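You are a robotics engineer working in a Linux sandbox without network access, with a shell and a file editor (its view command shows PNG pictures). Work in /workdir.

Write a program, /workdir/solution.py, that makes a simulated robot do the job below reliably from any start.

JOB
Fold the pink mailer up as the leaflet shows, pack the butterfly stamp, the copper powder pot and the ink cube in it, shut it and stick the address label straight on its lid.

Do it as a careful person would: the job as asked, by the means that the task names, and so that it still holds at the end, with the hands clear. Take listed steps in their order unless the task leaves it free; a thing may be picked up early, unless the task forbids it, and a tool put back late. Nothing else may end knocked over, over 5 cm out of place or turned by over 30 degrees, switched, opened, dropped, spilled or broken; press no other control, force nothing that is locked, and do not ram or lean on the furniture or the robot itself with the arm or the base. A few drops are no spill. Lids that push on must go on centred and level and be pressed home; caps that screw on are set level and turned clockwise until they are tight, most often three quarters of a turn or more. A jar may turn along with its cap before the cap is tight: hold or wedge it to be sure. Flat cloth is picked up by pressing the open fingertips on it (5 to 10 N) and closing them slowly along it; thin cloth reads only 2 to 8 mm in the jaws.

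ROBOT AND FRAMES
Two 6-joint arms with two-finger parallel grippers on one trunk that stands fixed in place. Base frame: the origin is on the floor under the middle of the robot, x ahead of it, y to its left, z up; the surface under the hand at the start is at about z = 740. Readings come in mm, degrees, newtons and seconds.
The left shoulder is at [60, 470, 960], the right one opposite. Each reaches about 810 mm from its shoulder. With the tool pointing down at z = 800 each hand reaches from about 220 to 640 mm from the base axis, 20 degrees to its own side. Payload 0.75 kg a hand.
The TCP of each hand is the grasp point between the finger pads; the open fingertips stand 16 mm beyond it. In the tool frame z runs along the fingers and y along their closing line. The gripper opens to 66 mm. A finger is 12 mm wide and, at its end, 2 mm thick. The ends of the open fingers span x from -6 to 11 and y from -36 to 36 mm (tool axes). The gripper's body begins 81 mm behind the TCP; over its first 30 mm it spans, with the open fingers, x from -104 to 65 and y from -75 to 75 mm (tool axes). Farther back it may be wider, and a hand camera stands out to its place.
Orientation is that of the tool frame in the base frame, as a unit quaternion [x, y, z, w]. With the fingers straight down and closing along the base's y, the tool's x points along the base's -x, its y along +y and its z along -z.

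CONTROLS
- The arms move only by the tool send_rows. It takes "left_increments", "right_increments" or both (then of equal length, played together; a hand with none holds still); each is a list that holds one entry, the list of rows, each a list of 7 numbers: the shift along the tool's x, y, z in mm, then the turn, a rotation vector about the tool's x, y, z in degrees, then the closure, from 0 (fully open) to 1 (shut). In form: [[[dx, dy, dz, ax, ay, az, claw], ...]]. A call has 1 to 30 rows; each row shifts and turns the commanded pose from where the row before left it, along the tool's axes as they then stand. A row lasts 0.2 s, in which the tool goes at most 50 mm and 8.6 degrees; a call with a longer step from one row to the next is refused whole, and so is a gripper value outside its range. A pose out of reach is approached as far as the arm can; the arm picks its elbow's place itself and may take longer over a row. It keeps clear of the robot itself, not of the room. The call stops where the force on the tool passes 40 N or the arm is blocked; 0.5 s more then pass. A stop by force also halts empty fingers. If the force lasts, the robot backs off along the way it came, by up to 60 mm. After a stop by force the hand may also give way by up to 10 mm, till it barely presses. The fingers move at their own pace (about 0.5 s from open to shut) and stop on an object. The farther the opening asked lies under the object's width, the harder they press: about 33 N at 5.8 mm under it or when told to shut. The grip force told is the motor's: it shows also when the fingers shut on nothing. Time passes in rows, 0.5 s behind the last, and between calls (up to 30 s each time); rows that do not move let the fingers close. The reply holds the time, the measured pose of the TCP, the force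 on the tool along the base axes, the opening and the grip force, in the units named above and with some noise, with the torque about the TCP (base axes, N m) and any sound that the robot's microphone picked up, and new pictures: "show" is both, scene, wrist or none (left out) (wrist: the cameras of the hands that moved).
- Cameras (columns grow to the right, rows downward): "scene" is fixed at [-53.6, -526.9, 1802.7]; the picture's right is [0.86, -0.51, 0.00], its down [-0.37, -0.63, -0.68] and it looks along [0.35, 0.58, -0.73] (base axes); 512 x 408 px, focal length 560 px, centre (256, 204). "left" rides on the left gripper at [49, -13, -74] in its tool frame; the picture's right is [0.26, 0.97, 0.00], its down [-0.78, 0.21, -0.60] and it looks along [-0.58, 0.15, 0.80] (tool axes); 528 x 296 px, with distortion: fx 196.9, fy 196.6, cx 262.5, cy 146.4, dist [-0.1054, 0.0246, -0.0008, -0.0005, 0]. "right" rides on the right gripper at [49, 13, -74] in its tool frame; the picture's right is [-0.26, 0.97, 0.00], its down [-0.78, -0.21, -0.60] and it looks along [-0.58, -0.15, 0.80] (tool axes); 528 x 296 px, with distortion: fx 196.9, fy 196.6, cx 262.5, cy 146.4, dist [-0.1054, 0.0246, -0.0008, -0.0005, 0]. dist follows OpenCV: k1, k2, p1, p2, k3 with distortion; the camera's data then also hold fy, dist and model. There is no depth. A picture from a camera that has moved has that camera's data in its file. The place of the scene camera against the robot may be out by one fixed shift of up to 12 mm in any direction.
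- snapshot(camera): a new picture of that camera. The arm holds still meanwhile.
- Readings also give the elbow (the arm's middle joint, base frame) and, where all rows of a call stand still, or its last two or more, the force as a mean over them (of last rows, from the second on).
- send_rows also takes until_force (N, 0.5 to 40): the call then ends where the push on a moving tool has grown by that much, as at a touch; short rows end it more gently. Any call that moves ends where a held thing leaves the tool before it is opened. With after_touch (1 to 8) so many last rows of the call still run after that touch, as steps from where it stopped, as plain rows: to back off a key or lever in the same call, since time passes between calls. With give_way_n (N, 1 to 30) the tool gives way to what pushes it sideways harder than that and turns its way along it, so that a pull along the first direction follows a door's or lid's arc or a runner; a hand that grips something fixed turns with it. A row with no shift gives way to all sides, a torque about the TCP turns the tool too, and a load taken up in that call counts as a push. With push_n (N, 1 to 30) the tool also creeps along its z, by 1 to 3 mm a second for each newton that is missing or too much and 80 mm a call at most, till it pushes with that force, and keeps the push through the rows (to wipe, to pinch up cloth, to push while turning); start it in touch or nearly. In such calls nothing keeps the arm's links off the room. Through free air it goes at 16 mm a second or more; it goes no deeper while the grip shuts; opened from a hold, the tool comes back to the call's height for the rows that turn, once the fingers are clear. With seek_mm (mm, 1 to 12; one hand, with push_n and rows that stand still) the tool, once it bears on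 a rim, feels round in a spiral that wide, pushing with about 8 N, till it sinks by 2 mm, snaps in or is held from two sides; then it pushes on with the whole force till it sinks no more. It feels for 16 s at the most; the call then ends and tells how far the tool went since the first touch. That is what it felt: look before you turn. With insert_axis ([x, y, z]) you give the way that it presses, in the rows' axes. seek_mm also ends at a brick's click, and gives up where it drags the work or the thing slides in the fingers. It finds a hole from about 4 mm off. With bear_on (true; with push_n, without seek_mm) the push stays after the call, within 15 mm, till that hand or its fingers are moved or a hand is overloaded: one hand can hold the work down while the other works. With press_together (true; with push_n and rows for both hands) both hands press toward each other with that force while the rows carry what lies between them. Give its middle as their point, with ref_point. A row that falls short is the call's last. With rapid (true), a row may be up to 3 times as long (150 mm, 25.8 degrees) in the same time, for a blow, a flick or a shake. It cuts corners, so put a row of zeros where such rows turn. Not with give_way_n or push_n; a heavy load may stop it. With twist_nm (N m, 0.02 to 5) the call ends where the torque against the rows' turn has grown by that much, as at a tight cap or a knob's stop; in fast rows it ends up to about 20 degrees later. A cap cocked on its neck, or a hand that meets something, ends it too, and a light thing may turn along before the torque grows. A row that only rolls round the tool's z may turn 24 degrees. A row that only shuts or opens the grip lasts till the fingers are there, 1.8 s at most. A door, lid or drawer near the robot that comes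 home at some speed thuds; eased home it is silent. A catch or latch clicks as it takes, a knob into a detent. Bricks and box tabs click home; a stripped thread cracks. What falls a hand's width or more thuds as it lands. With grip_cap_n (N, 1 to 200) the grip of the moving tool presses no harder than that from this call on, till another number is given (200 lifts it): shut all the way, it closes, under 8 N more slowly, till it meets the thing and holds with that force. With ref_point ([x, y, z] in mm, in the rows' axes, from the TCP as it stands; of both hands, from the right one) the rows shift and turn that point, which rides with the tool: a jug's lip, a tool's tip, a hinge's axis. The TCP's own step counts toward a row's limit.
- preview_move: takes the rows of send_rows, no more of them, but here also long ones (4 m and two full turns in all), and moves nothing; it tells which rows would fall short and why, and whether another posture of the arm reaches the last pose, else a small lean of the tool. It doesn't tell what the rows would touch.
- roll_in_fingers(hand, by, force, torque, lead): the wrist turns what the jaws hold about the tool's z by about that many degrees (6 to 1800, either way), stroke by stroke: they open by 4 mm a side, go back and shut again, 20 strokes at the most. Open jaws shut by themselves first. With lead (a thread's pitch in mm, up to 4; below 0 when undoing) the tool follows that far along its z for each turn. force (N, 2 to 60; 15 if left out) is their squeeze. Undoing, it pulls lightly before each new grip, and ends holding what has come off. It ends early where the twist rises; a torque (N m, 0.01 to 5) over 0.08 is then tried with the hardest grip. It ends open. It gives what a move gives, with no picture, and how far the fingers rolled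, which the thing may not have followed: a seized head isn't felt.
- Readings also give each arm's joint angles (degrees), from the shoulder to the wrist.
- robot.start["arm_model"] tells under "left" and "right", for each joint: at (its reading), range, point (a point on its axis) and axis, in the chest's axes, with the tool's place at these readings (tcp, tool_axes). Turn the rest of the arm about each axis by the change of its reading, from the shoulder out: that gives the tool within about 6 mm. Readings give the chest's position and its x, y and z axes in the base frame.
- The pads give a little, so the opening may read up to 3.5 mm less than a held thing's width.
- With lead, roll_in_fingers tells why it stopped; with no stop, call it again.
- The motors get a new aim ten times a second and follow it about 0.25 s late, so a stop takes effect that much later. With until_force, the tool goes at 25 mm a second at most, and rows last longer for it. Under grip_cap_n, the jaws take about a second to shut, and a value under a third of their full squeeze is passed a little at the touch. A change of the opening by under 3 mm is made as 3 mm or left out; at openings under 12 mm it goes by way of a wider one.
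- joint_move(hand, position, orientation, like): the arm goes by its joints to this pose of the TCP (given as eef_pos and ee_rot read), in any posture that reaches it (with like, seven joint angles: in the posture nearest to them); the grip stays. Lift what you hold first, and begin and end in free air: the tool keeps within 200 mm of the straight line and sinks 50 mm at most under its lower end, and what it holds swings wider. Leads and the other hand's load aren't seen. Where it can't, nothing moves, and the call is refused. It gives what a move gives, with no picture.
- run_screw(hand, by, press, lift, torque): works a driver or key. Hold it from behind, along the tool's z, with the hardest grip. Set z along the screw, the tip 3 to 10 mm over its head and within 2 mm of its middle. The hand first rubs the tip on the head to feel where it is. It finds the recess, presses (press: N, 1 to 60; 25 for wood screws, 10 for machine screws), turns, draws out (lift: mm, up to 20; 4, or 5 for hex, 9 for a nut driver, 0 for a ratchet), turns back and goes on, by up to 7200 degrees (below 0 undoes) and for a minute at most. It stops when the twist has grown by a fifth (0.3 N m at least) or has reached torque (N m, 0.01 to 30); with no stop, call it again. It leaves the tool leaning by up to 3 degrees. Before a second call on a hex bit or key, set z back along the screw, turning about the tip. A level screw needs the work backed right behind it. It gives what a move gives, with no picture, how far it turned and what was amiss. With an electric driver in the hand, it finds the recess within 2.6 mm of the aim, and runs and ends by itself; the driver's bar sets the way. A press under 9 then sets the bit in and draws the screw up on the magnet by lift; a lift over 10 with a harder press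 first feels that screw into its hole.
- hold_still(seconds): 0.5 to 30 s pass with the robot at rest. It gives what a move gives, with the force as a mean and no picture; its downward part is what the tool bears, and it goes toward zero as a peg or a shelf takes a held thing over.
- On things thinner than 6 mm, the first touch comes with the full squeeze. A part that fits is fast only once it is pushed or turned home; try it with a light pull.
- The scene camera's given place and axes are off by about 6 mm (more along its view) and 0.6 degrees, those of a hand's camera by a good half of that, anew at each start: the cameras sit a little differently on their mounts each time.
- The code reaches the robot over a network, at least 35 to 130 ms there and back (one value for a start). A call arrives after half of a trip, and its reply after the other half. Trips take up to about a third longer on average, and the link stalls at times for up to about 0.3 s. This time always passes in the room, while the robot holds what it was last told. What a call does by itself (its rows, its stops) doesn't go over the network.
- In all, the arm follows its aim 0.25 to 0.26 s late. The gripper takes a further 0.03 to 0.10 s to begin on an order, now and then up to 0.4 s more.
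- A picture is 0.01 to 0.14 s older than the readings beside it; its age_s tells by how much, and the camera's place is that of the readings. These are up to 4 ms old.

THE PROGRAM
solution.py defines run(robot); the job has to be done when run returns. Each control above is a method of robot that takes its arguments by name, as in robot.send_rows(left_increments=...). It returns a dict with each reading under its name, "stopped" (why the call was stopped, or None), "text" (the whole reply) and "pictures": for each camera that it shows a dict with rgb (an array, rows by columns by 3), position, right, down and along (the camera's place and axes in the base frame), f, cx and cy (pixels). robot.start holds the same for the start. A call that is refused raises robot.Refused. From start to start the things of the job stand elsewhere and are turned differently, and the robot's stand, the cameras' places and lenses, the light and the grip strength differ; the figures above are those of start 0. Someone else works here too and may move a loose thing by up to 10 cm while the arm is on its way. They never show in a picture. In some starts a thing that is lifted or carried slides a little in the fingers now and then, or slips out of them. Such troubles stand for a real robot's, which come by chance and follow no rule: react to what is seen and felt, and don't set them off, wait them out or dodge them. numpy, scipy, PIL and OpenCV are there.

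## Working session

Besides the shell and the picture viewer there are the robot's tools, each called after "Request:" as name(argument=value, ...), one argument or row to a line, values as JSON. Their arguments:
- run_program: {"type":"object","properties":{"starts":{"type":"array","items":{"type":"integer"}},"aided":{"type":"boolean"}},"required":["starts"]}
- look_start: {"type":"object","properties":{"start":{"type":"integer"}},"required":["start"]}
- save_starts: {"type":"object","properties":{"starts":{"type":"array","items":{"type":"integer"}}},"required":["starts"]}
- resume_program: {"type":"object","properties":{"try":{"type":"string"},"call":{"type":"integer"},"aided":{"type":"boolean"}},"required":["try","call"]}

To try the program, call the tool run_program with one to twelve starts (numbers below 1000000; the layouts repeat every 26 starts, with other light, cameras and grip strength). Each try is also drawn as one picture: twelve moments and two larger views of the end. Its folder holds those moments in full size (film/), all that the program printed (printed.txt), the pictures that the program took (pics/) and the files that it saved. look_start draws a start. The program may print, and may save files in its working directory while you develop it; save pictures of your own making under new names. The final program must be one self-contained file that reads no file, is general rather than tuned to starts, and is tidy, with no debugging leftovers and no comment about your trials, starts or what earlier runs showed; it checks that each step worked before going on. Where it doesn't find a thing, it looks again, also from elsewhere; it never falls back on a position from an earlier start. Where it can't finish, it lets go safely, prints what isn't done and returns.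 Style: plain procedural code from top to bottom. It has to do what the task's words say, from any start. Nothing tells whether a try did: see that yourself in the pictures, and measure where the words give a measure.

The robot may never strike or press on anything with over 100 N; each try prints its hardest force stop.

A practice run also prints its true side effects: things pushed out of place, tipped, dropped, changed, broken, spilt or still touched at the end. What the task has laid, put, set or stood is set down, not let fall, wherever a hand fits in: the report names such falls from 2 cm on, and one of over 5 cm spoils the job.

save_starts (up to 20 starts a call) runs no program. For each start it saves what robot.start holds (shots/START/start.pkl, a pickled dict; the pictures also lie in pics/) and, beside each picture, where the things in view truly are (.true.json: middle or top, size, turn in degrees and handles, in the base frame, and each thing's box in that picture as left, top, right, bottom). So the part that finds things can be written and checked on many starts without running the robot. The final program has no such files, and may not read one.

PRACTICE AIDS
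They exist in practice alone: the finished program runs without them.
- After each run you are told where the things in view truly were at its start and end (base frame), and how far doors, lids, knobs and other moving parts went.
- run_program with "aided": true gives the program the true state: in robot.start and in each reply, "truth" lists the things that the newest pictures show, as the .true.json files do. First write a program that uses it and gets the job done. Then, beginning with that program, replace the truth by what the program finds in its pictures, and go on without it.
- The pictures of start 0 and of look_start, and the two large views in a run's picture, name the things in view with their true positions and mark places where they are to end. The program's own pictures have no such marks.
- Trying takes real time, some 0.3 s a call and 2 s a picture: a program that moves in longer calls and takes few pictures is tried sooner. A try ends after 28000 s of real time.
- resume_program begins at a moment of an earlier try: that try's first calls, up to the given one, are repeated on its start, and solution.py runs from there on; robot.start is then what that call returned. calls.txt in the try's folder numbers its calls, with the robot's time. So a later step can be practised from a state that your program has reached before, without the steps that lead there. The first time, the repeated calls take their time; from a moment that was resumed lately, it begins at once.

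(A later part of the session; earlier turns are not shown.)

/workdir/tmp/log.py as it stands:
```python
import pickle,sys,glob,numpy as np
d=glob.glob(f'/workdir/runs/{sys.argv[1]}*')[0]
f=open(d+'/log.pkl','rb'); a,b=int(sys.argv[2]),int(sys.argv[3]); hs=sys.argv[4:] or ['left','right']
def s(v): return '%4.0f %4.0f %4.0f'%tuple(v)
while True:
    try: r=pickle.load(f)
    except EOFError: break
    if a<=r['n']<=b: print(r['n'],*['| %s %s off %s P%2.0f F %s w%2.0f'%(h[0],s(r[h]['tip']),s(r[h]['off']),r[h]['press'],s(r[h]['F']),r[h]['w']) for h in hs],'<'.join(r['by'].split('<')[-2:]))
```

```bash
cd /workdir && cat src/a_motion.py
```

```text
"""Fold the pink mailer, pack the stamp, the pot and the ink cube, shut the lid and stick the label on.

The mailer's own frame has its origin in the middle of the base, u across the width and v toward the lid.
"""
import re

import cv2
import numpy as np
from scipy.optimize import least_squares, minimize
from scipy.spatial import cKDTree
from scipy.spatial.transform import Rotation

HANDS = ('left', 'right')
SIDE = {'left': -1, 'right': 1}
JOINTS = [0, 1, 3, 4, 5, 6]
STIFFNESS = np.array([137, 210, 315, 51, 106, 20]) * 1000.0  # N mm per radian
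TABLE = 740.0
CARD = 2.8
TIP = np.array([4.0, 0.0, 16.0])  # between the fingertips, in the tool's frame
UP = np.array([0.0, 0.0, 1.0])
LID = 54.5  # v of the upright lid
SQUARE = (96, 92.5)  # angles of the hand that bring the back wall to its stop and ease it off
FEEDER = 75.0  # height of the label in its feeder
LABEL_U = 22.0  # u of the label's middle on the lid
STAMP, POT, CUBE, LABEL, TRAY = 'butterfly stamp', 'copper powder pot', 'ink cube', 'address label', 'tray'
# size, place in the tray (u, v), the hand's pitch and the fingertips' height over the thing's foot
ITEMS = {STAMP: dict(size=np.array([50.0, 40, 24]), goal=(28, 0), pitch=16, grip=8),
         POT: dict(size=np.array([44.0, 44, 36]), goal=(-33, 21), pitch=30, grip=11),
         CUBE: dict(size=np.array([36.0, 36, 21]), goal=(-28, -25), pitch=10, grip=8)}
# each thing as boxes (middle, half size) about the middle of its top; the tray's are about the middle of its base
SHAPES = {name: [(-item['size'] * UP / 2, item['size'] / 2)] for name, item in ITEMS.items()}
SHAPES[LABEL] = [((0, 40, -36), (63, 58, 40)), ((0, -29, -2), (36, 17, 3))]
SHAPES[TRAY] = [((0, 0, 28), (90, 53, 28)), ((0, 52, 105), (122, 2, 46)), ((0, 52, 178), (73, 2, 27))]
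STAGES = ('left', 'right', 'back', 'front', 'right ear', 'left ear', 'right side', 'left side', 'tray')
S = {}  # all that is known of the robot, the mailer and the other things


class Failed(Exception):
    """A move or a step did not work."""


# ---------------------------------------------------------------- geometry and kinematics

def rotv(v):
    a = float(np.sqrt(v[0] * v[0] + v[1] * v[1] + v[2] * v[2]))
    if a < 1e-12:
        return np.eye(3)
    x, y, z = v[0] / a, v[1] / a, v[2] / a
    c, s = np.cos(a), np.sin(a)
    k = 1 - c
    return np.array([[c + x * x * k, x * y * k - z * s, x * z * k + y * s],
                     [x * y * k + z * s, c + y * y * k, y * z * k - x * s],
                     [x * z * k - y * s, y * z * k + x * s, c + z * z * k]])


def logr(R):
    return Rotation.from_matrix(R).as_rotvec()


def Rz(angle):
    return rotv([0, 0, np.radians(angle)])


def sin(angle):
    return np.sin(np.radians(angle))


def cos(angle):
    return np.cos(np.radians(angle))


def wrap(angle):
    return (angle + 180) % 360 - 180


def heading(azimuth):
    return np.array([cos(azimuth), sin(azimuth), 0])


def square(M):
    U, _, V = np.linalg.svd(np.asarray(M, float))
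    return U @ V


def other(h):
    return HANDS[1 - HANDS.index(h)]


def fk(arm, q):
    """Place and axes of the tool, and a point and the direction of each joint's axis."""
    R, t, points, axes = np.eye(3), np.zeros(3), [], []
    for i in range(6):
        p, a = R @ arm['point'][i] + t, R @ arm['axis'][i]
        points.append(p)
        axes.append(a)
        Q = rotv(a * (q[i] - arm['at'][i]))
        R, t = Q @ R, Q @ (t - p) + p
    return R @ arm['tcp'] + t, R @ arm['axes'], np.array(points), np.array(axes)


def ik(arm, p, R, q):
    """Joint angles near q for a pose, and by how much they miss it."""
    q = np.array(q, float)
    for _ in range(60):
        p0, R0, points, axes = fk(arm, q)
        e = np.r_[p - p0, 200 * logr(R @ R0.T)]
        if np.linalg.norm(e) < 0.03:
            break
        J = np.vstack([np.cross(axes, p0 - points).T, 200 * axes.T])
        d = np.linalg.solve(J.T @ J + 10 * np.eye(6), J.T @ e)
        q = np.clip(q + d * min(1, 0.3 / np.abs(d).max()), arm['range'][:, 0], arm['range'][:, 1])
    return q, np.linalg.norm(e)


def tips_at(arm, p, q):
    """The joint angles q with the first three changed so that the fingertips are at p."""
    q = q.copy()
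    for _ in range(5):
        tcp, R, points, axes = fk(arm, q)
        J = np.cross(axes[:3], tcp + R @ TIP - points[:3]).T
        q[:3] += np.linalg.solve(J.T @ J + 100 * np.eye(3), J.T @ (p - tcp - R @ TIP))
    return q


def stretched(h, p, R):
    """Hand axes leaned by up to a few degrees more where the arm would otherwise be too short."""
    d = p - 216 * R[:, 2] - S[h]['point'][1]
    axis = np.cross(R[:, 2], d / np.linalg.norm(d))
    return rotv(axis * np.clip(np.linalg.norm(d) - 590, 0, 20) / 216 / max(axis @ axis, 0.3)) @ R


def posture(h, p, R):
    """Joint angles that put the fingertips at p, with the elbow up and the wrist bent down."""
    arm, R = S[h], stretched(h, p, R)
    d = p - 216 * R[:, 2] - arm['point'][1]
    seed = np.array([SIDE[h] * np.arctan2(d[1], d[0]), 0.4, 1.6, 0, 1.0, 0])
    _, R0, _, axes = fk(arm, seed)
    seed[5] = logr(R0.T @ R)[2] * (axes[5] @ R0[:, 2])
    q, miss = ik(dict(arm, range=arm['range'] * [[1], [1], [1], [1], [1], [3]]), p - R @ TIP, R, seed)
    q[5] = np.radians(wrap(np.degrees(q[5])))
    if miss > 1 or q[2] < np.radians(20) or abs(q[5]) > np.radians(171):
        raise Failed('the %s hand cannot reach %s' % (h, np.round(p)))
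    return q


def hand_axes(azimuth, tilt, roll=0.0):
    """Tool leaning by `tilt` from plumb with its tip toward `azimuth`; roll 0 has the camera below the fingers."""
    return Rz(azimuth) @ rotv([0, -np.radians(tilt), 0]) @ np.diag([-1.0, 1, -1]) @ Rz(roll)


def hand_balls(h, width):
    """The hand as balls (x, y, z, radius) in the tool's frame."""
    finger = ((4, 2, 11, 5), (3, 7, -10, 10), (2, 11, -38, 16), (0, 10, -65, 20))
    return np.array([(x, k * (width / 2 + y), z, r) for k in (-1, 1) for x, y, z, r in finger]
                    + [(0, -54, -102, 23), (0, 54, -102, 23), (0, -25, -104, 28), (0, 25, -104, 28),
                       (-78, 0, -112, 30), (-45, 0, -135, 25), (50, 13 * SIDE[h], -80, 16),
                       (30, 13 * SIDE[h], -100, 14), (0, 0, -140, 38), (0, 0, -190, 36)], float)


# ---------------------------------------------------------------- moving the soft arms

def take(reply):
    """Note what a reply tells."""
    S['reply'] = reply
    S['clicked'] = S['clicked'] or 'click' in reply['text']
    for h in HANDS:
        arm = S[h]
        arm['read'] = np.array(reply[h + '_eef_pos']), Rotation.from_quat(reply[h + '_ee_rot']).as_matrix()
        arm['q'] = ik(arm, *arm['read'], np.radians(np.array(reply[h + '_joint angles'])[JOINTS]))[0]
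        arm['width'] = reply[h + '_gripper_width']
    return reply


def setup(robot):
    S.clear()
    S.update(robot=robot, place=np.array([370.0, 0, -90]), fold=dict.fromkeys(PANELS, 0.0), creases=[], latched=[], heel=0,
             clicked=False, seen={}, carrying=None)
    chest = np.array([0, 0, 960.0])
    for h in HANDS:
        model = robot.start['arm_model'][h]
        axis = np.array(model['axis'])[JOINTS]
        S[h] = dict(at=np.radians(np.array(model['at'])[JOINTS]), range=np.radians(np.array(model['range'])[JOINTS]),
                    point=np.array(model['point'])[JOINTS] + chest, axis=axis / np.linalg.norm(axis, axis=1)[:, None],
                    tcp=np.array(model['tcp']) + chest, axes=square(np.array(model['tool_axes']).T),
                    zero=np.zeros(6), mount=np.zeros(6), bias=np.zeros(6), way=np.zeros(6), press=0.0, holds=None)
    take(robot.start)
    for h in HANDS:
        S[h].update(cmd=S[h]['read'], aim=S[h]['q'].copy(), opening=min(66.0, S[h]['width']))


def where(h, point=TIP):
    """Where a point of the hand is, and the hand's axes."""
    p, R = fk(S[h], S[h]['q'] + S[h]['zero'])[:2]
    return p + R @ point, R


def aimed(h):
    """Where the fingertips were sent to, and the hand's axes."""
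    p, R = fk(S[h], S[h]['aim'] + S[h]['zero'])[:2]
    return p + R @ TIP, R


def fingertip(R, width, finger):
    """The inner edge of the lower (1) or upper (-1) fingertip in the tool's frame."""
    return TIP - [0, finger * np.sign(R[2, 1]) * width / 2, 0]


def key(p, R, width=None, press=0.0, finger=0):
    """A pose with the opening and the downward force wanted there; p places the middle of the tips or one of them."""
    if finger:
        p = p - R @ (fingertip(R, width, finger) - TIP)
    return np.asarray(p, float), R, width, float(press)


def between(h, keys, step, turn):
    """One key for each row on the way from the hand's aim through the given keys."""
    way, marks = [aimed(h) + (S[h]['opening'], S[h]['press'])], [0.0]
    for p, R, width, press in keys:
        p0, R0, width0, press0 = way[-1]
        way.append((p, R, width0 if width is None else width, press))
        marks.append(marks[-1] + max(np.linalg.norm(p - p0) / step, np.degrees(np.linalg.norm(logr(R0.T @ R))) / turn,
                                     abs(press - press0) / 2.5, 1e-6))
    times = list(np.linspace(0, marks[-1], int(np.ceil(marks[-1])) + 1)[1:])
    if len(times) > 2 and step > 8:
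        times[-1:] = marks[-1] - np.array([0.45, 0.15, 0.04, 0])
    rows = []
    for t in times:
        i = int(np.clip(np.searchsorted(marks, t), 1, len(marks) - 1))
        a, b, f = way[i - 1], way[i], (t - marks[i - 1]) / (marks[i] - marks[i - 1])
        rows.append((a[0] + f * (b[0] - a[0]), a[1] @ rotv(f * logr(a[1].T @ b[1])),
                     a[2] + f * (b[2] - a[2]), a[3] + f * (b[3] - a[3])))
    return rows


def solve(h, keys):
    """Joint readings, opening and press for each of a run of close keys."""
    arm, path = S[h], []
    q = arm['aim'] + arm['zero']
    for p, R, width, press in keys:
        before, R = q[3], stretched(h, p, R)
        q, miss = ik(arm, p - R @ TIP, R, q)
        spin = q[3] - before - np.clip(q[3] - before, -0.15, 0.15)
        if abs(q[4]) < 0.2:  # the wrist is nearly straight: lean a little rather than spin the forearm
            q, miss = tips_at(arm, p, q + [0, 0, 0, -spin, q[4] * (np.cos(spin) - 1), spin]), 0
        if miss > 1 or q[2] < np.radians(20):
            raise Failed('the %s hand cannot reach %s' % (h, np.round(p)))
        path.append((q - arm['zero'], width, press))
    return path


def wind_up(arm, q, press):
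    """How far the joints must be led beyond q for the fingertips to press down with that force."""
    p, R, points, axes = fk(arm, q)
    return np.cross(axes, p + R @ TIP - points) @ (-press * UP) / STIFFNESS


def give(h, force):
    """How far the fingertips must be led beyond a place to push there with that force."""
    p, R, points, axes = fk(S[h], S[h]['aim'])
    J = np.cross(axes, p + R @ TIP - points)
    return J.T @ (J @ force / STIFFNESS)


def friction(arm, q):
    """How far each joint trails its command."""
    p, _, points, _ = fk(arm, q)
    reach = np.linalg.norm((points[4] - points[1])[:2]) + 0.3 * np.linalg.norm((p - points[1])[:2])
    return np.radians([0.19, 0.0015 * reach - 0.02, 0.43, 0.14, 0.24, 0.21])


def commands(h, path):
    """Commanded poses and closures along a path, with the joints' friction and the wanted press fed forward."""
    arm = S[h]
    goals, last = [], arm['aim'] + wind_up(arm, arm['aim'], arm['press'])
    for aim, width, press in path:
        q = aim + wind_up(arm, aim, press)
        arm['way'] = np.clip(arm['way'] + np.degrees(q - last) / 0.05, -1, 1)
        lead = arm['bias'] + arm['way'] * friction(arm, aim)
        claw = float(np.clip(1 - width / 66, 0, 1))
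        if not goals:
            goals.append(fk(arm, last + lead)[:2] + (claw,))
        goals.append(fk(arm, q + lead)[:2] + (claw,))
        arm.update(aim=aim.copy(), opening=width, press=press)
        last = q
    return goals


def rows_to(h, p, R, claw):
    """Rows that take the commanded pose to a goal."""
    p0, R0 = S[h]['cmd']
    turn = logr(R0.T @ R)
    n = int(max(1, np.ceil(np.linalg.norm(p - p0) / 49), np.ceil(np.degrees(np.linalg.norm(turn)) / 8.5)))
    S[h]['cmd'] = (p, R)
    return [np.r_[(R0 @ rotv(turn * i / n)).T @ (p - p0) / n, np.degrees(turn) / n, claw].tolist() for i in range(n)]


def learn(arm, share):
    """Take a share of what the joints fall short of their aim as their bias."""
    error = np.clip(arm['bias'] + share * (arm['aim'] - arm['q']), -0.04, 0.04) - arm['bias']
    arm.update(bias=arm['bias'] + error, aim=arm['aim'] - error)


def send(rows, **options):
    """Send rows for one or both hands and tell why they were stopped, if they were."""
    stopped = take(S['robot'].send_rows(**{h + '_increments': [r] for h, r in rows.items()}, **options))['stopped']
    if stopped:
        for h in HANDS:
            S[h]['cmd'] = S[h]['read']
    return stopped


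def play(paths, free=False, **options):
    """Send equally long paths of one or both hands. A move through free air teaches the joints' bias."""
    before = {h: S[h]['q'].copy() for h in paths}
    goals = {h: commands(h, path) for h, path in paths.items()}
    k, n, stops = 0, max(len(g) for g in goals.values()), 0
    while k < n:
        rows, index = {h: [] for h in paths}, []
        while k < n and len(index) < 25:
            group = {h: rows_to(h, *goals[h][k]) for h in paths}
            m = max(len(g) for g in group.values())
            for h, g in group.items():
                rows[h] += g + [[0.0] * 6 + g[-1][6:]] * (m - len(g))
            index += [k] * m
            k += 1
        stopped = send(rows, **options)
        if stopped:
            row, stops = re.search(r'row (\d+)', stopped), stops + 1
            moving = any(h + ' hand' in stopped for h in paths)
            if not row or stops > 2 or (S['carrying'] if 'left the tool' in stopped else moving):
                for h in paths:
                    S[h].update(aim=S[h]['q'].copy(), way=np.zeros(6), press=0.0)
                raise Failed(stopped)
            for h in set(HANDS) - set(paths):  # the hand that holds the mailer bears down anew
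                if S[h]['press']:
                    glide(h, [key(*aimed(h), None, max(4, S[h]['press'] - 3))])
            k = index[int(row.group(1)) - 1]
    for h in paths:
        arm = S[h]
        if abs(arm['q'][3] - arm['aim'][3]) > 0.3:
            arm['aim'] = ik(arm, *fk(arm, arm['aim'])[:2], arm['q'])[0]
        if free:
            learn(arm, 0.8 * (np.abs(arm['way']) > 0.99) * ((arm['q'] - before[h]) * arm['way'] > np.radians(0.1)))


def glide(h, keys, step=5.0, turn=5.0, free=False):
    """Move on straight lines through keys, by at most `step` mm and `turn` degrees a row."""
    play({h: solve(h, between(h, keys, step, turn))}, free)


def route(h, q0, goal):
    """Joint angles on the way from q0 to a key, the tips on the straight line, the wrist turning by its joints."""
    arm, (p, R) = S[h], goal[:2]
    q1, (tcp, R0) = posture(h, p, R), fk(arm, q0)[:2]
    p0, way = tcp + R0 @ TIP, []
    n = int(np.ceil(max(np.linalg.norm(p - p0) / 35, np.degrees(np.abs(q1 - q0).max()) / 7, 1)))
    for t in np.r_[np.arange(1, n), n - 0.45, n - 0.15, n - 0.04, n] / n:
        q = q0 + t * (q1 - q0)
        line = tips_at(arm, p0 + t * (p - p0), q)
        way.append(line if np.abs(line - q).max() < 0.6 and line[2] > np.radians(20) else q)
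    return way


def travel(h, goal):
    """Go through free air to a key."""
    arm = S[h]
    width = arm['opening'] if goal[2] is None else goal[2]
    play({h: [(q - arm['zero'], width, 0.0) for q in route(h, arm['aim'] + arm['zero'], goal)]}, True)


def settle(h, goal):
    """Glide through free air to a key and make up for what the joints fall short, unless something holds them up."""
    arm, bias = S[h], S[h]['bias']
    glide(h, [goal], 15, 7, True)
    for _ in range(2):
        miss = np.linalg.norm(where(h)[0] - goal[0])
        if miss < 1.5:
            return
        learn(arm, 0.5)
        glide(h, [goal], 4, 2, True)
        if np.linalg.norm(where(h)[0] - goal[0]) > max(0.75 * miss, 6):
            arm.update(aim=arm['aim'] + arm['bias'] - bias, bias=bias)
            glide(h, [goal], 4, 2)
            break
    if np.linalg.norm(where(h)[0] - goal[0]) > 22:
        arm.update(aim=arm['q'].copy(), cmd=arm['read'])
        raise Failed('the %s hand has not got to %s' % (h, np.round(goal[0])))


def over(goal, height):
    """The key straight above another, at least at that height over the table."""
    return (np.r_[goal[0][:2], max(TABLE + height, goal[0][2])],) + goal[1:3] + (0.0,)


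def in_reach(h, goal):
    """A key drawn toward the shoulder, should it lie beyond the arm's reach."""
    d = goal[0] - 216 * goal[1][:, 2] - S[h]['point'][1]
    return (goal[0] - d * max(0, 1 - 588 / np.linalg.norm(d)),) + goal[1:]


def rise(h, height=110.0):
    here = key(*aimed(h))
    if S[h]['press'] or here[0][2] < TABLE + height - 5:
        glide(h, [here, in_reach(h, over(here, height))], 15, free=True)


def descend(h, goal, height=110.0):
    """Travel at a height to the place above a key and come down on it."""
    rise(h, height)
    travel(h, in_reach(h, over(goal, height)))
    settle(h, goal)


def grip(h, width, **options):
    play({h: [(S[h]['aim'], width, S[h]['press'])]}, **options)


def let_go(h, width=26, back=60):
    """Open the fingers and draw them back along their length."""
    p, R = aimed(h)
    glide(h, [key(p, R)])
    grip(h, width, grip_cap_n=200)
    S[h]['holds'] = None
    glide(h, [key(p - back * R[:, 2], R)], 15)
```

```bash
cd /workdir && sed -n 1,420p src/c_job.py
```

```text
# ---------------------------------------------------------------- poses about the mailer

def at(u, v, z=0.0):
    """A point given in the mailer's frame, with z counted from the table."""
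    return np.r_[S['place'][:2], TABLE] + Rz(S['place'][2]) @ [u, v, z]


def lean(azimuth, tilt, roll=0.0):
    """Hand axes with the azimuth counted from the mailer's u."""
    return hand_axes(S['place'][2] + azimuth, tilt, roll)


def pitched(R, angle):
    """Hand axes turned about the mailer's u, the tips toward the lid."""
    return rotv(np.radians(angle) * heading(S['place'][2])) @ R


def sideways(h, tilt=30, pitch=0, roll=None):
    """Hand axes that lean in from the hand's own side, by default with the camera toward the robot."""
    return pitched(lean(90 + 90 * SIDE[h], tilt, 90 * SIDE[h] if roll is None else roll), pitch)


def facing(h, tilt=0):
    """Hand axes for work on a side, pitched so that the gripper's motor stays off the upright lid."""
    return sideways(h, tilt, np.interp(tilt, (15, 30), (30, 14)))


def side_arc(h, crease, v, angle, radius, ahead=0.0):
    """Point on the arc of a flap that folds in from the hand's side."""
    return at(SIDE[h] * (crease + radius * cos(angle) - ahead), v, radius * sin(angle))


def front_arc(u, angle, radius, ahead=0.0):
    return at(u, -51.5 - radius * cos(angle) + ahead, radius * sin(angle))


def ear_key(wall, style, width=None, press=0):
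    """The left hand's grip on the standing back ear when the back wall is at that angle with the table."""
    offset, roll = {'low ear': (22, 0), 'high ear': (46, 180)}[style]
    p = at(-84.8, 51.5 + 25 * cos(wall) - 18 * sin(wall), 1.4 + 25 * sin(wall) + 18 * cos(wall))
    return key(p, lean(90, wall - offset, roll), width, press)


def under_key(v, z, tilt, width=66):
    """The right hand's lower finger under the front wall."""
    return key(at(22, v, z), lean(105, tilt, -90), width, finger=1)


def sweep_key(h, angle, z=16):
    """Shut fingertips on the circle of a front ear."""
    R = sideways(h, np.interp(angle, (20, 80), (8, 24)), np.interp(angle, (20, 90, 150), (22, 0, -12)))
    return key(at(SIDE[h] * (84.8 + 33 * cos(angle)), -51.5 + 33 * sin(angle), z), R, 0)


def front_key(angle, width=None, press=0):
    """The left hand's grip on the front wall."""
    return key(front_arc(-28, angle, 30), sideways('left', 25, 90 - angle, 0), width, press)


def side_key(h, u, z, tilt, width, finger=-1):
    """The leading (-1) or the trailing (1) finger of the hand that rolls a side wall over."""
    return key(at(SIDE[h] * u, np.interp(z, (12, 28), (-6, -14)), z), facing(h, tilt + 0.3), width, finger=finger)


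def wall_key(h, width=None, press=0):
    return key(at(SIDE[h] * 85, -14, 26), facing(h), width, press)


def wing_key(h, angle, radius=30):
    """Fingers that carry a wing of the upright lid round while the rear one stays behind the lid."""
    u, v = 76.8 + radius * cos(angle) + 5 * sin(angle), LID - radius * sin(angle)
    width = max(0, LID + 4 - v)
    return key(at(SIDE[h] * u, v + width / 2, 106), sideways(h, 50 if h == 'left' else 35, roll=180), width)


def tuck_key(angle, radius=36):
    """Shut fingertips on the back of the tuck flap of the upright lid."""
    p = at(0, LID - radius * sin(angle) + 3 * cos(angle), 154.6 + radius * cos(angle) + 4 * sin(angle))
    return key(p, sideways('right', 35, roll=180), 0)


def on_lid(lid, radius):
    """(v, z) of a point on the outside of the lid."""
    return np.array([52.4 - radius * sin(lid) + 1.4 * cos(lid), 54.5 + radius * cos(lid) + 1.4 * sin(lid)])


def on_tuck(lid, tuck, depth):
    a = lid + tuck
    return np.array([52.4 - 100.1 * sin(lid) - depth * sin(a) + 1.4 * cos(a), 54.5 + 100.1 * cos(lid) + depth * cos(a) + 1.4 * sin(a)])


def lid_key(lid):
    return key(at(0, *on_lid(lid, 86)), sideways('right', np.interp(lid, (0, 60), (35, 15)), np.interp(lid, (0, 70), (0, 28)), 0), 0)


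def vee_key(front, back, lead=(0, 0), press=0):
    """The right hand's two fingertips at two points (v, z) in the mailer's middle plane."""
    d = back - front
    v, z = (front + back) / 2 + lead
    return key(at(0, v, z + 1.5), sideways('right', 15, np.degrees(np.arctan2(d[1], d[0])), 0), np.linalg.norm(d), press)


def item_key(name, foot, azimuth, width=None):
    """A grip on a thing whose foot is at that point."""
    size, pitch, height = (ITEMS[name][k] for k in ('size', 'pitch', 'grip'))
    ahead = (size[2] - height) / 2 * sin(pitch) / cos(pitch)
    return key(foot + ahead * heading(azimuth) + height * UP, hand_axes(azimuth, pitch, 180), width)


def packed_key(name, width=None):
    return item_key(name, at(*ITEMS[name]['goal'], CARD), S['place'][2] + 90, width)


def lay_key(angle, radius, width=0, back=0):
    """The right hand with the label's near end, its far end on the lid."""
    R = lean(90, np.interp(angle, (5, 52), (58, 45)), -90)
    return key(at(LABEL_U, 46.5 - radius * cos(angle) - back, 55.5 + radius * sin(angle)), R, width, finger=1 if width else 0)


def drag_keys(middle, swing, reach, z=CARD, press=0):
    """Both hands' tips on the flat blank, on either side of a point."""
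    keys = {}
    for h, s in SIDE.items():
        p = np.r_[middle, TABLE + z] + reach * heading(swing - 90 * s)
        tilt = np.interp(np.linalg.norm((p - S[h]['point'][1])[:2]), (420, 700), (10, 36))
        keys[h] = key(p, hand_axes(65 * s, tilt, 90 * s), 0, press)
    return keys


# ---------------------------------------------------------------- room to work

def needs(stage):
    """The most demanding keys of a stage, and the angles at which the card then stands."""
    if stage in HANDS:
        h, o, s = stage, other(stage), SIDE[stage]
        return [(o, key(at(-s * 34, 42), sideways(o, 20), 0)), (h, key(at(s * 142, 74), sideways(h, 8), 66, finger=1)),
                (h, key(at(s * 51, 74), sideways(h, 25), 30, finger=1))], {}
    if stage == 'back':
        return [('left', ear_key(0, 'low ear', 33)), ('right', key(at(55, -22), facing('right', 16), 0))], {}
    if stage == 'front':
        return [('left', ear_key(82, 'low ear', 0)), ('left', ear_key(18, 'low ear', 33)), ('right', under_key(-106, 10, 26)),
                ('right', under_key(-78, 8, 34)), ('right', key(at(28, -108, 20), sideways('right'), 0)),
                ('left', key(at(-10, 33), sideways('left', 30, 9), 0))], {'back': 30}
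    if stage in ('left ear', 'right ear'):
        h = stage.split()[0]
        return [(h, key(at(SIDE[h] * 108, -100, 16), sweep_key(h, 0)[1], 0)), (h, sweep_key(h, 90)), (h, sweep_key(h, 162)),
                (other(h), key(at(0, 0), sideways(other(h), 28), 0))], {'back': 35}
    if stage in ('left side', 'right side'):
        h = stage.split()[0]
        hold = [('left', ear_key(a, 'high ear', 33)) for a in (35, 95)] + [('left', front_key(90, 36))] if h == 'right' else [('right', wall_key('right', 0))]
        work = [side_key(h, u, z, tilt, 66, 1) for u, z, tilt in ((208, 14, 30), (155, 68, 30), (133, 79, 25), (110, 82, 20), (91, 80, 15))]
        work += [side_key(h, 160, 60, 15, 14), side_key(h, 52, 27, 7, 39), wall_key(h, 0)]
        return hold + [(h, k) for k in work], {'back': 35} if h == 'right' else {'back': 90, 'right outer': 90}
    lid = [tuck_key(-35, 42), lid_key(-19), lid_key(80), lay_key(52, 74), lay_key(4, 72, 16, 24)]
    return ([('left', packed_key(name, 50)) for name in ITEMS] + [(h, wing_key(h, -40, 38)) for h in HANDS]
            + [('left', key(at(-86, 5, 56), sideways('left', 35), 0))] + [('right', k) for k in lid]), {'back': 90, 'left outer': 90, 'right outer': 90}


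def gap(P, names):
    """How far points stay from the things of those names."""
    least = np.full(P.shape[:-1], 99.0)
    for name in names:
        top, yaw = (at(0, 0), S['place'][2]) if name == TRAY else S['seen'][name]
        for middle, half in SHAPES[name]:
            Q = np.abs((P - top) @ Rz(yaw) - middle) - half
            least = np.minimum(least, np.linalg.norm(np.maximum(Q, 0), axis=-1) + np.minimum(Q.max(-1), 0))
    return least


def balls_at(h, goal):
    p, R, width, _ = goal
    balls = hand_balls(h, width)
    return p + (balls[:, :3] - TIP) @ R.T, balls[:, 3]


def hand_room(h, goal, names, shifts=np.zeros((1, 3))):
    """For each shift of a key, the least that is left of the arm's reach, the wrist's bend and the gaps to stand and things."""
    P, r = balls_at(h, goal)
    P = P + shifts[:, None]
    x, y, z = (goal[0] - 216 * goal[1][:, 2] + shifts - S[h]['point'][1]).T
    level = np.hypot(x, y)
    span = np.hypot(level, z)
    slope = np.arctan2(z, level) - np.arccos(np.minimum((span ** 2 - 3450) / (600 * span), 1))
    forearm = np.c_[x / level * np.cos(slope), y / level * np.cos(slope), np.sin(slope)]
    bend = np.degrees(np.arccos(np.minimum(forearm @ goal[1][:, 2], 1)))
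    stand = np.hypot(np.maximum(P[..., 0] - 180, 0), np.maximum(P[..., 2] - 833, 0)) - 5
    return np.min([585 - span, bend - 2, (np.minimum(stand, gap(P, names)) - r).min(1)], axis=0)


def card_points(fold, place):
    frames = panel_frames(fold, place)
    return np.vstack([PANEL_EDGE[name][::6] @ R.T + t for name, (R, t) in frames.items()])


def best_shift(keys, card, names, middle):
    """The shift that brings a point of the mailer to where keys and card have most room, and that room."""
    XY = np.mgrid[280:445:5.0, -100:205:5.0].reshape(2, -1).T
    shifts = np.vstack([np.zeros(3), np.c_[XY - middle[:2], np.zeros(len(XY))]])
    room = np.min([hand_room(h, k, names, shifts) for h, k in keys]
                  + [gap(card + f * shifts[:, None], names).min(1) + 8 * (f < 1) for f in (0.5, 1)], axis=0)
    high = np.vstack([balls_at(h, k)[0] + np.outer(balls_at(h, k)[1], [1, 0, 0]) for h, k in keys] + [card])
    leaflet = S['far'] + 10 - (high[:, 0] - 0.6 * (high[:, 2] - TABLE)).max() - shifts[:, 0]
    support = middle[0] + shifts[:, 0] - min(S['near'] + 100, 365) + 10
    room = np.min([room, leaflet, support], axis=0)
    i = np.argmax(np.minimum(room, 14) - 0.025 * np.linalg.norm(shifts, axis=1) - 2 * shifts.any(1))
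    return shifts[i], room[i]


def best_place(stage, names=None):
    """The shift of the mailer that suits a stage, and the room that it leaves."""
    keys, fold = needs(stage)
    return best_shift(keys, card_points(fold, S['place']), S['seen'] if names is None else names, at(0, 0))


def make_room(h, stage):
    """Drag the mailer with the hand that holds it to the place for a stage; by a wall it is also turned square."""
    turn = wrap(-90 - S['place'][2]) if S[h]['holds'] == 'wall' else 0
    S['place'][2] += turn
    shift = best_place(stage)[0]
    if shift.any() or abs(turn) > 1:
        p, R = aimed(h)
        goal = at(0, 0) + Rz(turn) @ (p - at(0, 0)) + shift
        lag = give(h, 3 * (goal - p) / np.linalg.norm(goal - p))
        glide(h, [key(q, Rz(turn) @ R, None, S[h]['press']) for q in (goal + lag, goal)], 4, 2)
        S['place'][:2] += shift[:2]


# ---------------------------------------------------------------- looking and holding

def park(h):
    rise(h, 200)
    travel(h, key([300, -SIDE[h] * 400, 950], hand_axes(SIDE[h] * 20, 0), 66))


def release(h):
    """Let go of the card; a back wall that is held up by its ear is eased back first."""
    if S[h]['holds'] in ('low ear', 'high ear') and S['fold']['back'] > 50 and not S['latched']:
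        turn_ear(42, 4)
    if S[h]['holds'] == 'wing':
        leave_wing(h)
    elif S[h]['holds']:
        let_go(h, back=110 if S[h]['holds'] == 'lid' else 60)


def aside(h, height=200):
    """Take a hand to its place beside the mailer, from where its camera sees it."""
    release(h)
    goal, (p, R) = in_reach(h, key(at(0, 0, height) - [80, SIDE[h] * 150, 0], hand_axes(SIDE[h] * 60, 15), 66)), aimed(h)
    if np.linalg.norm(p - goal[0]) + 100 * np.linalg.norm(R - goal[1]) > 40:
        rise(h, 90)
        travel(h, goal)


def look():
    """Measure the mailer anew, the free hands standing aside; again from elsewhere if it is not where it was."""
    hands = [h for h in HANDS if not S[h]['press']]
    for height in (200, 280, 200, 245):
        before = at(0, 0)
        for h in hands:
            aside(h, height)
        if locate(hands) and np.linalg.norm(at(0, 0) - before) < 40:
            return
    raise Failed('the mailer is not to be seen')


def inspect(name, h, top):
    """Look for a thing from close above a point."""
    rise(h, top[2] - TABLE + 125)
    travel(h, in_reach(h, key(top + [-20, 0, 125], hand_axes(0, 0), 66)))
    return spot(name, h, top)


def search(*names):
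    """Look for things from high over the table, strip by strip, and make sure of each from close by."""
    h, missing = 'right' if LABEL in names else 'left', list(names)
    park(other(h))
    for y in -SIDE[h] * np.array([300, 130, 470, -30]):
        pics = []
        for x, tilt in ((300, 0), (330, 20), (440, 20)):
            rise(h, 230)
            travel(h, in_reach(h, key([x, y, TABLE + 250], hand_axes(0, tilt), 66)))
            pics.append(view(h))
        for name in list(missing):
            middle = np.array([450, y, TABLE + (FEEDER if name == LABEL else ITEMS[name]['size'][2])])
            found = sorted((match(pic, name, middle, 270) for pic in pics), key=lambda option: -option[0])
            if any(score > SURE[name] - 0.12 and inspect(name, h, top) for score, top, _ in found):
                missing.remove(name)
        if not missing:
            break
    park(h)
    return not missing


def pin(h, u, v, R, stage=None, force=18):
    """Hold the base down with the shut fingertips, in place of the other hand, and drag it to the place for a stage."""
    if S[other(h)]['press']:
        aside(other(h))
    release(h)
    for drag in (9, 13, 15):
        height = 12 + 1.5 * (60 - v) * sin(S['fold']['base'])
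        first = max((pitched(R, -a) for a in range(0, 31, 5)), key=lambda Q: min(hand_room(h, key(at(u, v), Q, 0), [])[0], 1))
        descend(h, key(at(u, v, height), first, 0), height + 2 if S[h]['press'] else 110)
        glide(h, [key(at(u, v, CARD), first), key(at(u, v, CARD), first, 0, drag)], 3)
        S['fold']['base'] = 0
        if stage:
            make_room(h, stage)
        glide(h, [key(aimed(h)[0], R, 0, drag), key(aimed(h)[0], R, 0, force)], 3, 3)
        if not stage:
            return
        look()
        if np.linalg.norm((aimed(h)[0] - at(u, v))[:2]) < 14:
            return
    raise Failed('the mailer does not follow the fingers')


def pinch(h, part, goal, press, height=110):
    """Take a part of the card between the fingers and bear down on it."""
    descend(h, over(goal, goal[0][2] - TABLE + 42), height)
    settle(h, goal)
    grip(h, 0)
    S[h]['holds'] = part
    if S[h]['width'] < 0.8:
        raise Failed('the %s is not between the %s fingers' % (part, h))
    glide(h, [key(*goal[:2], 0, press)], 3)


def take_ear(style, press):
    """Take the left back ear, and note the hinge about which it will swing."""
    wall = S['fold']['back'] - S['fold']['base']
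    S['ear'] = dict(wall=wall, hinge=at(0, 51.5, 1.4), axis=heading(S['place'][2]), key=ear_key(wall, style, 33))
    pinch('left', style, S['ear']['key'], press)


def turn_ear(wall, press, pull=0.0):
    """Swing the back wall to an angle with the table by the ear that the left hand holds, pulling toward the front."""
    h, ear = 'left', S['ear']
    (p, R), hinge = ear['key'][:2], ear['hinge']
    now = ear['wall'] + np.degrees(logr(aimed(h)[1] @ R.T) @ ear['axis'])
    lead = give(h, pull * heading(S['place'][2] - 90))
    turns = [rotv(np.radians(a - ear['wall']) * ear['axis']) for a in np.linspace(now, wall, 6)[1:]]
    glide(h, [key(hinge + Q @ (p - hinge) + lead, Q @ R, 0, press) for Q in turns], 4, 4)
    S['fold'].update(back=wall, base=0)


def back_off(h):
    """Put back what a hand carries, open it, draw it out along its fingers and lift it."""
    try:
        if h == 'left' and S['carrying'] and S[h]['width'] > 28:
            name, goal = S['carrying']
            rise(h, 95)
            cross(name, over(goal, 50))
            set_down(goal)
        elif S[h]['holds']:
            release(h)
        elif aimed(h)[0][2] < TABLE + 180:
            let_go(h, min(66, S[h]['width'] + 24), 40)
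        rise(h, 130)
    except Failed as trouble:
        print('The %s hand did not get clear: %s' % (h, trouble))


def recover():
    """After a trouble: the hand that holds the mailer bears down anew, the other gets clear, and both look."""
    for h in sorted(HANDS, key=lambda h: not S[h]['press']):
        if S[h]['press'] and not S[other(h)]['press']:
            heel(h, 0)
        else:
            back_off(h)
    S.update(carrying=None, heel=0)
    if 'far' in S:
        look()


def attempt(what, act, *args, tries=3):
    """Repeat a step until it reports that it has worked."""
    for _ in range(tries):
        try:
            if act(*args):
                return
        except Failed as trouble:
            print('Trouble while trying to %s: %s' % (what, trouble))
            recover()
    raise Failed('could not ' + what)


# ---------------------------------------------------------------- getting ready

def survey():
    """Find the blank, and calibrate both arms on pictures of it from many sides."""
    for h in HANDS:
        park(h)
    for h in HANDS:
        aside(h, 250)
    if not find_blank():
        return False
    for h in HANDS:
        park(h)
    pics, middle = [], at(0, 60)
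    for h in HANDS:
        d = middle - S[h]['point'][1]
        azimuth = np.degrees(np.arctan2(d[1], d[0]))
        for back, height, swing, tilt, roll in ((120, 130, -10, 20, 45), (60, 150, 0, 15, 0), (110, 100, 15, 35, -60),
                                                (40, 120, 0, 30, -130), (20, 130, -5, 35, 60), (60, 130, 0, 25, 110)):
            for k in range(30):
                goal = key(middle - (back + 4 * k) * heading(azimuth) + height * UP,
                           hand_axes(azimuth + SIDE[h] * swing, tilt + k, SIDE[h] * roll), 66)
                if np.linalg.norm(goal[0] - 216 * goal[1][:, 2] - S[h]['point'][1]) < 560:
                    break
            travel(h, goal)
            pics.append(view(h))
        park(h)
    if not calibrate(pics):
        return False
    x = card_points({}, S['place'])[:, 0]
    S.update(near=x.min(), far=max(x.max(), 560))
    return True


def others(name):
    """What the left hand has to keep clear of while it deals with a thing."""
```

```bash
cd /workdir && python3 tmp/log.py 076_start21 455 475 left | cut -c1-200; python3 tmp/log.py 076_start21 455 475 right | cut -c1-200 | head -30
```

```text
455 | l -272   73   84 off  -52  118   -8 P 0 F    6   13   -4 w39 cross<pack:1754
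456 | l -225  -36   97 off   -5    9    5 P 0 F    7    9   -3 w39 cross<pack:1754
457 | l -221  -44   97 off   -1    1    5 P 0 F    9    8   -4 w39 cross<pack:1754
458 | l -220  -44   98 off    0    1    6 P 0 F   -7   -7   -0 w39 cross<pack:1754
459 | l -219  -45   96 off    1    0    3 P 0 F   -7   -6    2 w39 cross<pack:1754
460 | l -220  -44   92 off    0    1    0 P 0 F   -7   -6    1 w39 cross<pack:1754
462 | l   26    2   74 off   -2   -1   -8 P 0 F  -19  -11    1 w39 glide<pack:1757
463 | l   27    3   39 off   -1    1   -4 P 0 F    5    3    3 w39 set_down<pack:1758
464 | l   26    2   39 off   -2    0   -4 P 0 F   11    7   -5 w39 set_down<pack:1758
465 | l   28    0   40 off    0   -2   -2 P 0 F   19   11   -4 w39 set_down<pack:1758
466 | l   28    4   30 off   -0    2    5 P 0 F  -16  -10    3 w39 set_down<pack:1758
467 | l   27    4   94 off   -1    2   -1 P 0 F   -1   -0   -7 w39 
468 | l   -4  -15  254 off   -1    1    0 P 0 F   -1    1   -6 w39 
469 | l -218  114  259 off  123  -75    6 P 0 F   -9  -17   -6 w66 
470 | l -341  189  258 off   -0   -0    5 P 0 F   -2  -22   -7 w66 
471 | l -332  226   51 off    4   -1    1 P 0 F   -3  -19    2 w66 
472 | l -336  226   45 off    0   -1   -5 P 0 F    2   22   -4 w66 
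473 | l -338  227   48 off   -1    0   -2 P 0 F   -0    2   -6 w66 
474 | l -336  229   44 off    0    2    4 P 0 F    0    3    3 w66 
475 | l -336  227   39 off   -0    0   -1 P 0 F    0    6    3 w66 
455 | r  152  -79  204 off    2   -1    3 P 0 F   -2    2   -1 w66 cross<pack:1754
456 | r  152  -79  204 off    2   -0    4 P 0 F   -2    1   -0 w66 cross<pack:1754
457 | r  152  -79  204 off    2   -0    4 P 0 F   -1    1   -1 w66 cross<pack:1754
458 | r  152  -79  204 off    2   -0    4 P 0 F   -3    1   -1 w66 cross<pack:1754
459 | r  152  -79  204 off    2   -0    4 P 0 F   -1    1   -0 w66 cross<pack:1754
460 | r  152  -79  205 off    2   -1    4 P 0 F   -1    2   -1 w66 cross<pack:1754
462 | r  150  -78  205 off    2   -0    4 P 0 F   -0    1   -1 w66 glide<pack:1757
463 | r  150  -78  205 off    2   -0    4 P 0 F   -1    1   -1 w66 set_down<pack:1758
464 | r  150  -78  205 off    2   -0    4 P 0 F   -1    0   -1 w66 set_down<pack:1758
465 | r  150  -78  205 off    2   -0    5 P 0 F   -1    0   -1 w66 set_down<pack:1758
466 | r  150  -78  205 off    2   -0    5 P 0 F   -1    0   -1 w66 set_down<pack:1758
467 | r  150  -78  205 off    2   -0    5 P 0 F   -2   -0   -0 w66 
468 | r  150  -78  206 off    2   -0    5 P 0 F   -2    1    0 w66 
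469 | r  150  -78  206 off    2   -0    5 P 0 F   -1    1   -1 w66 
470 | r  150  -78  206 off    2   -0    5 P 0 F   -1   -0    0 w66 
471 | r  150  -78  206 off    2   -0    5 P 0 F   -1   -1   -1 w66 
472 | r  150  -78  206 off    2   -0    5 P 0 F   -1    1    1 w66 
473 | r  150  -78  206 off    2   -0    5 P 0 F   -1    1    1 w66 
474 | r  150  -78  206 off    2   -0    5 P 0 F   -1    1    0 w66 
475 | r  150  -78  206 off    2   -0    5 P 0 F   -1    1   -1 w66 
```

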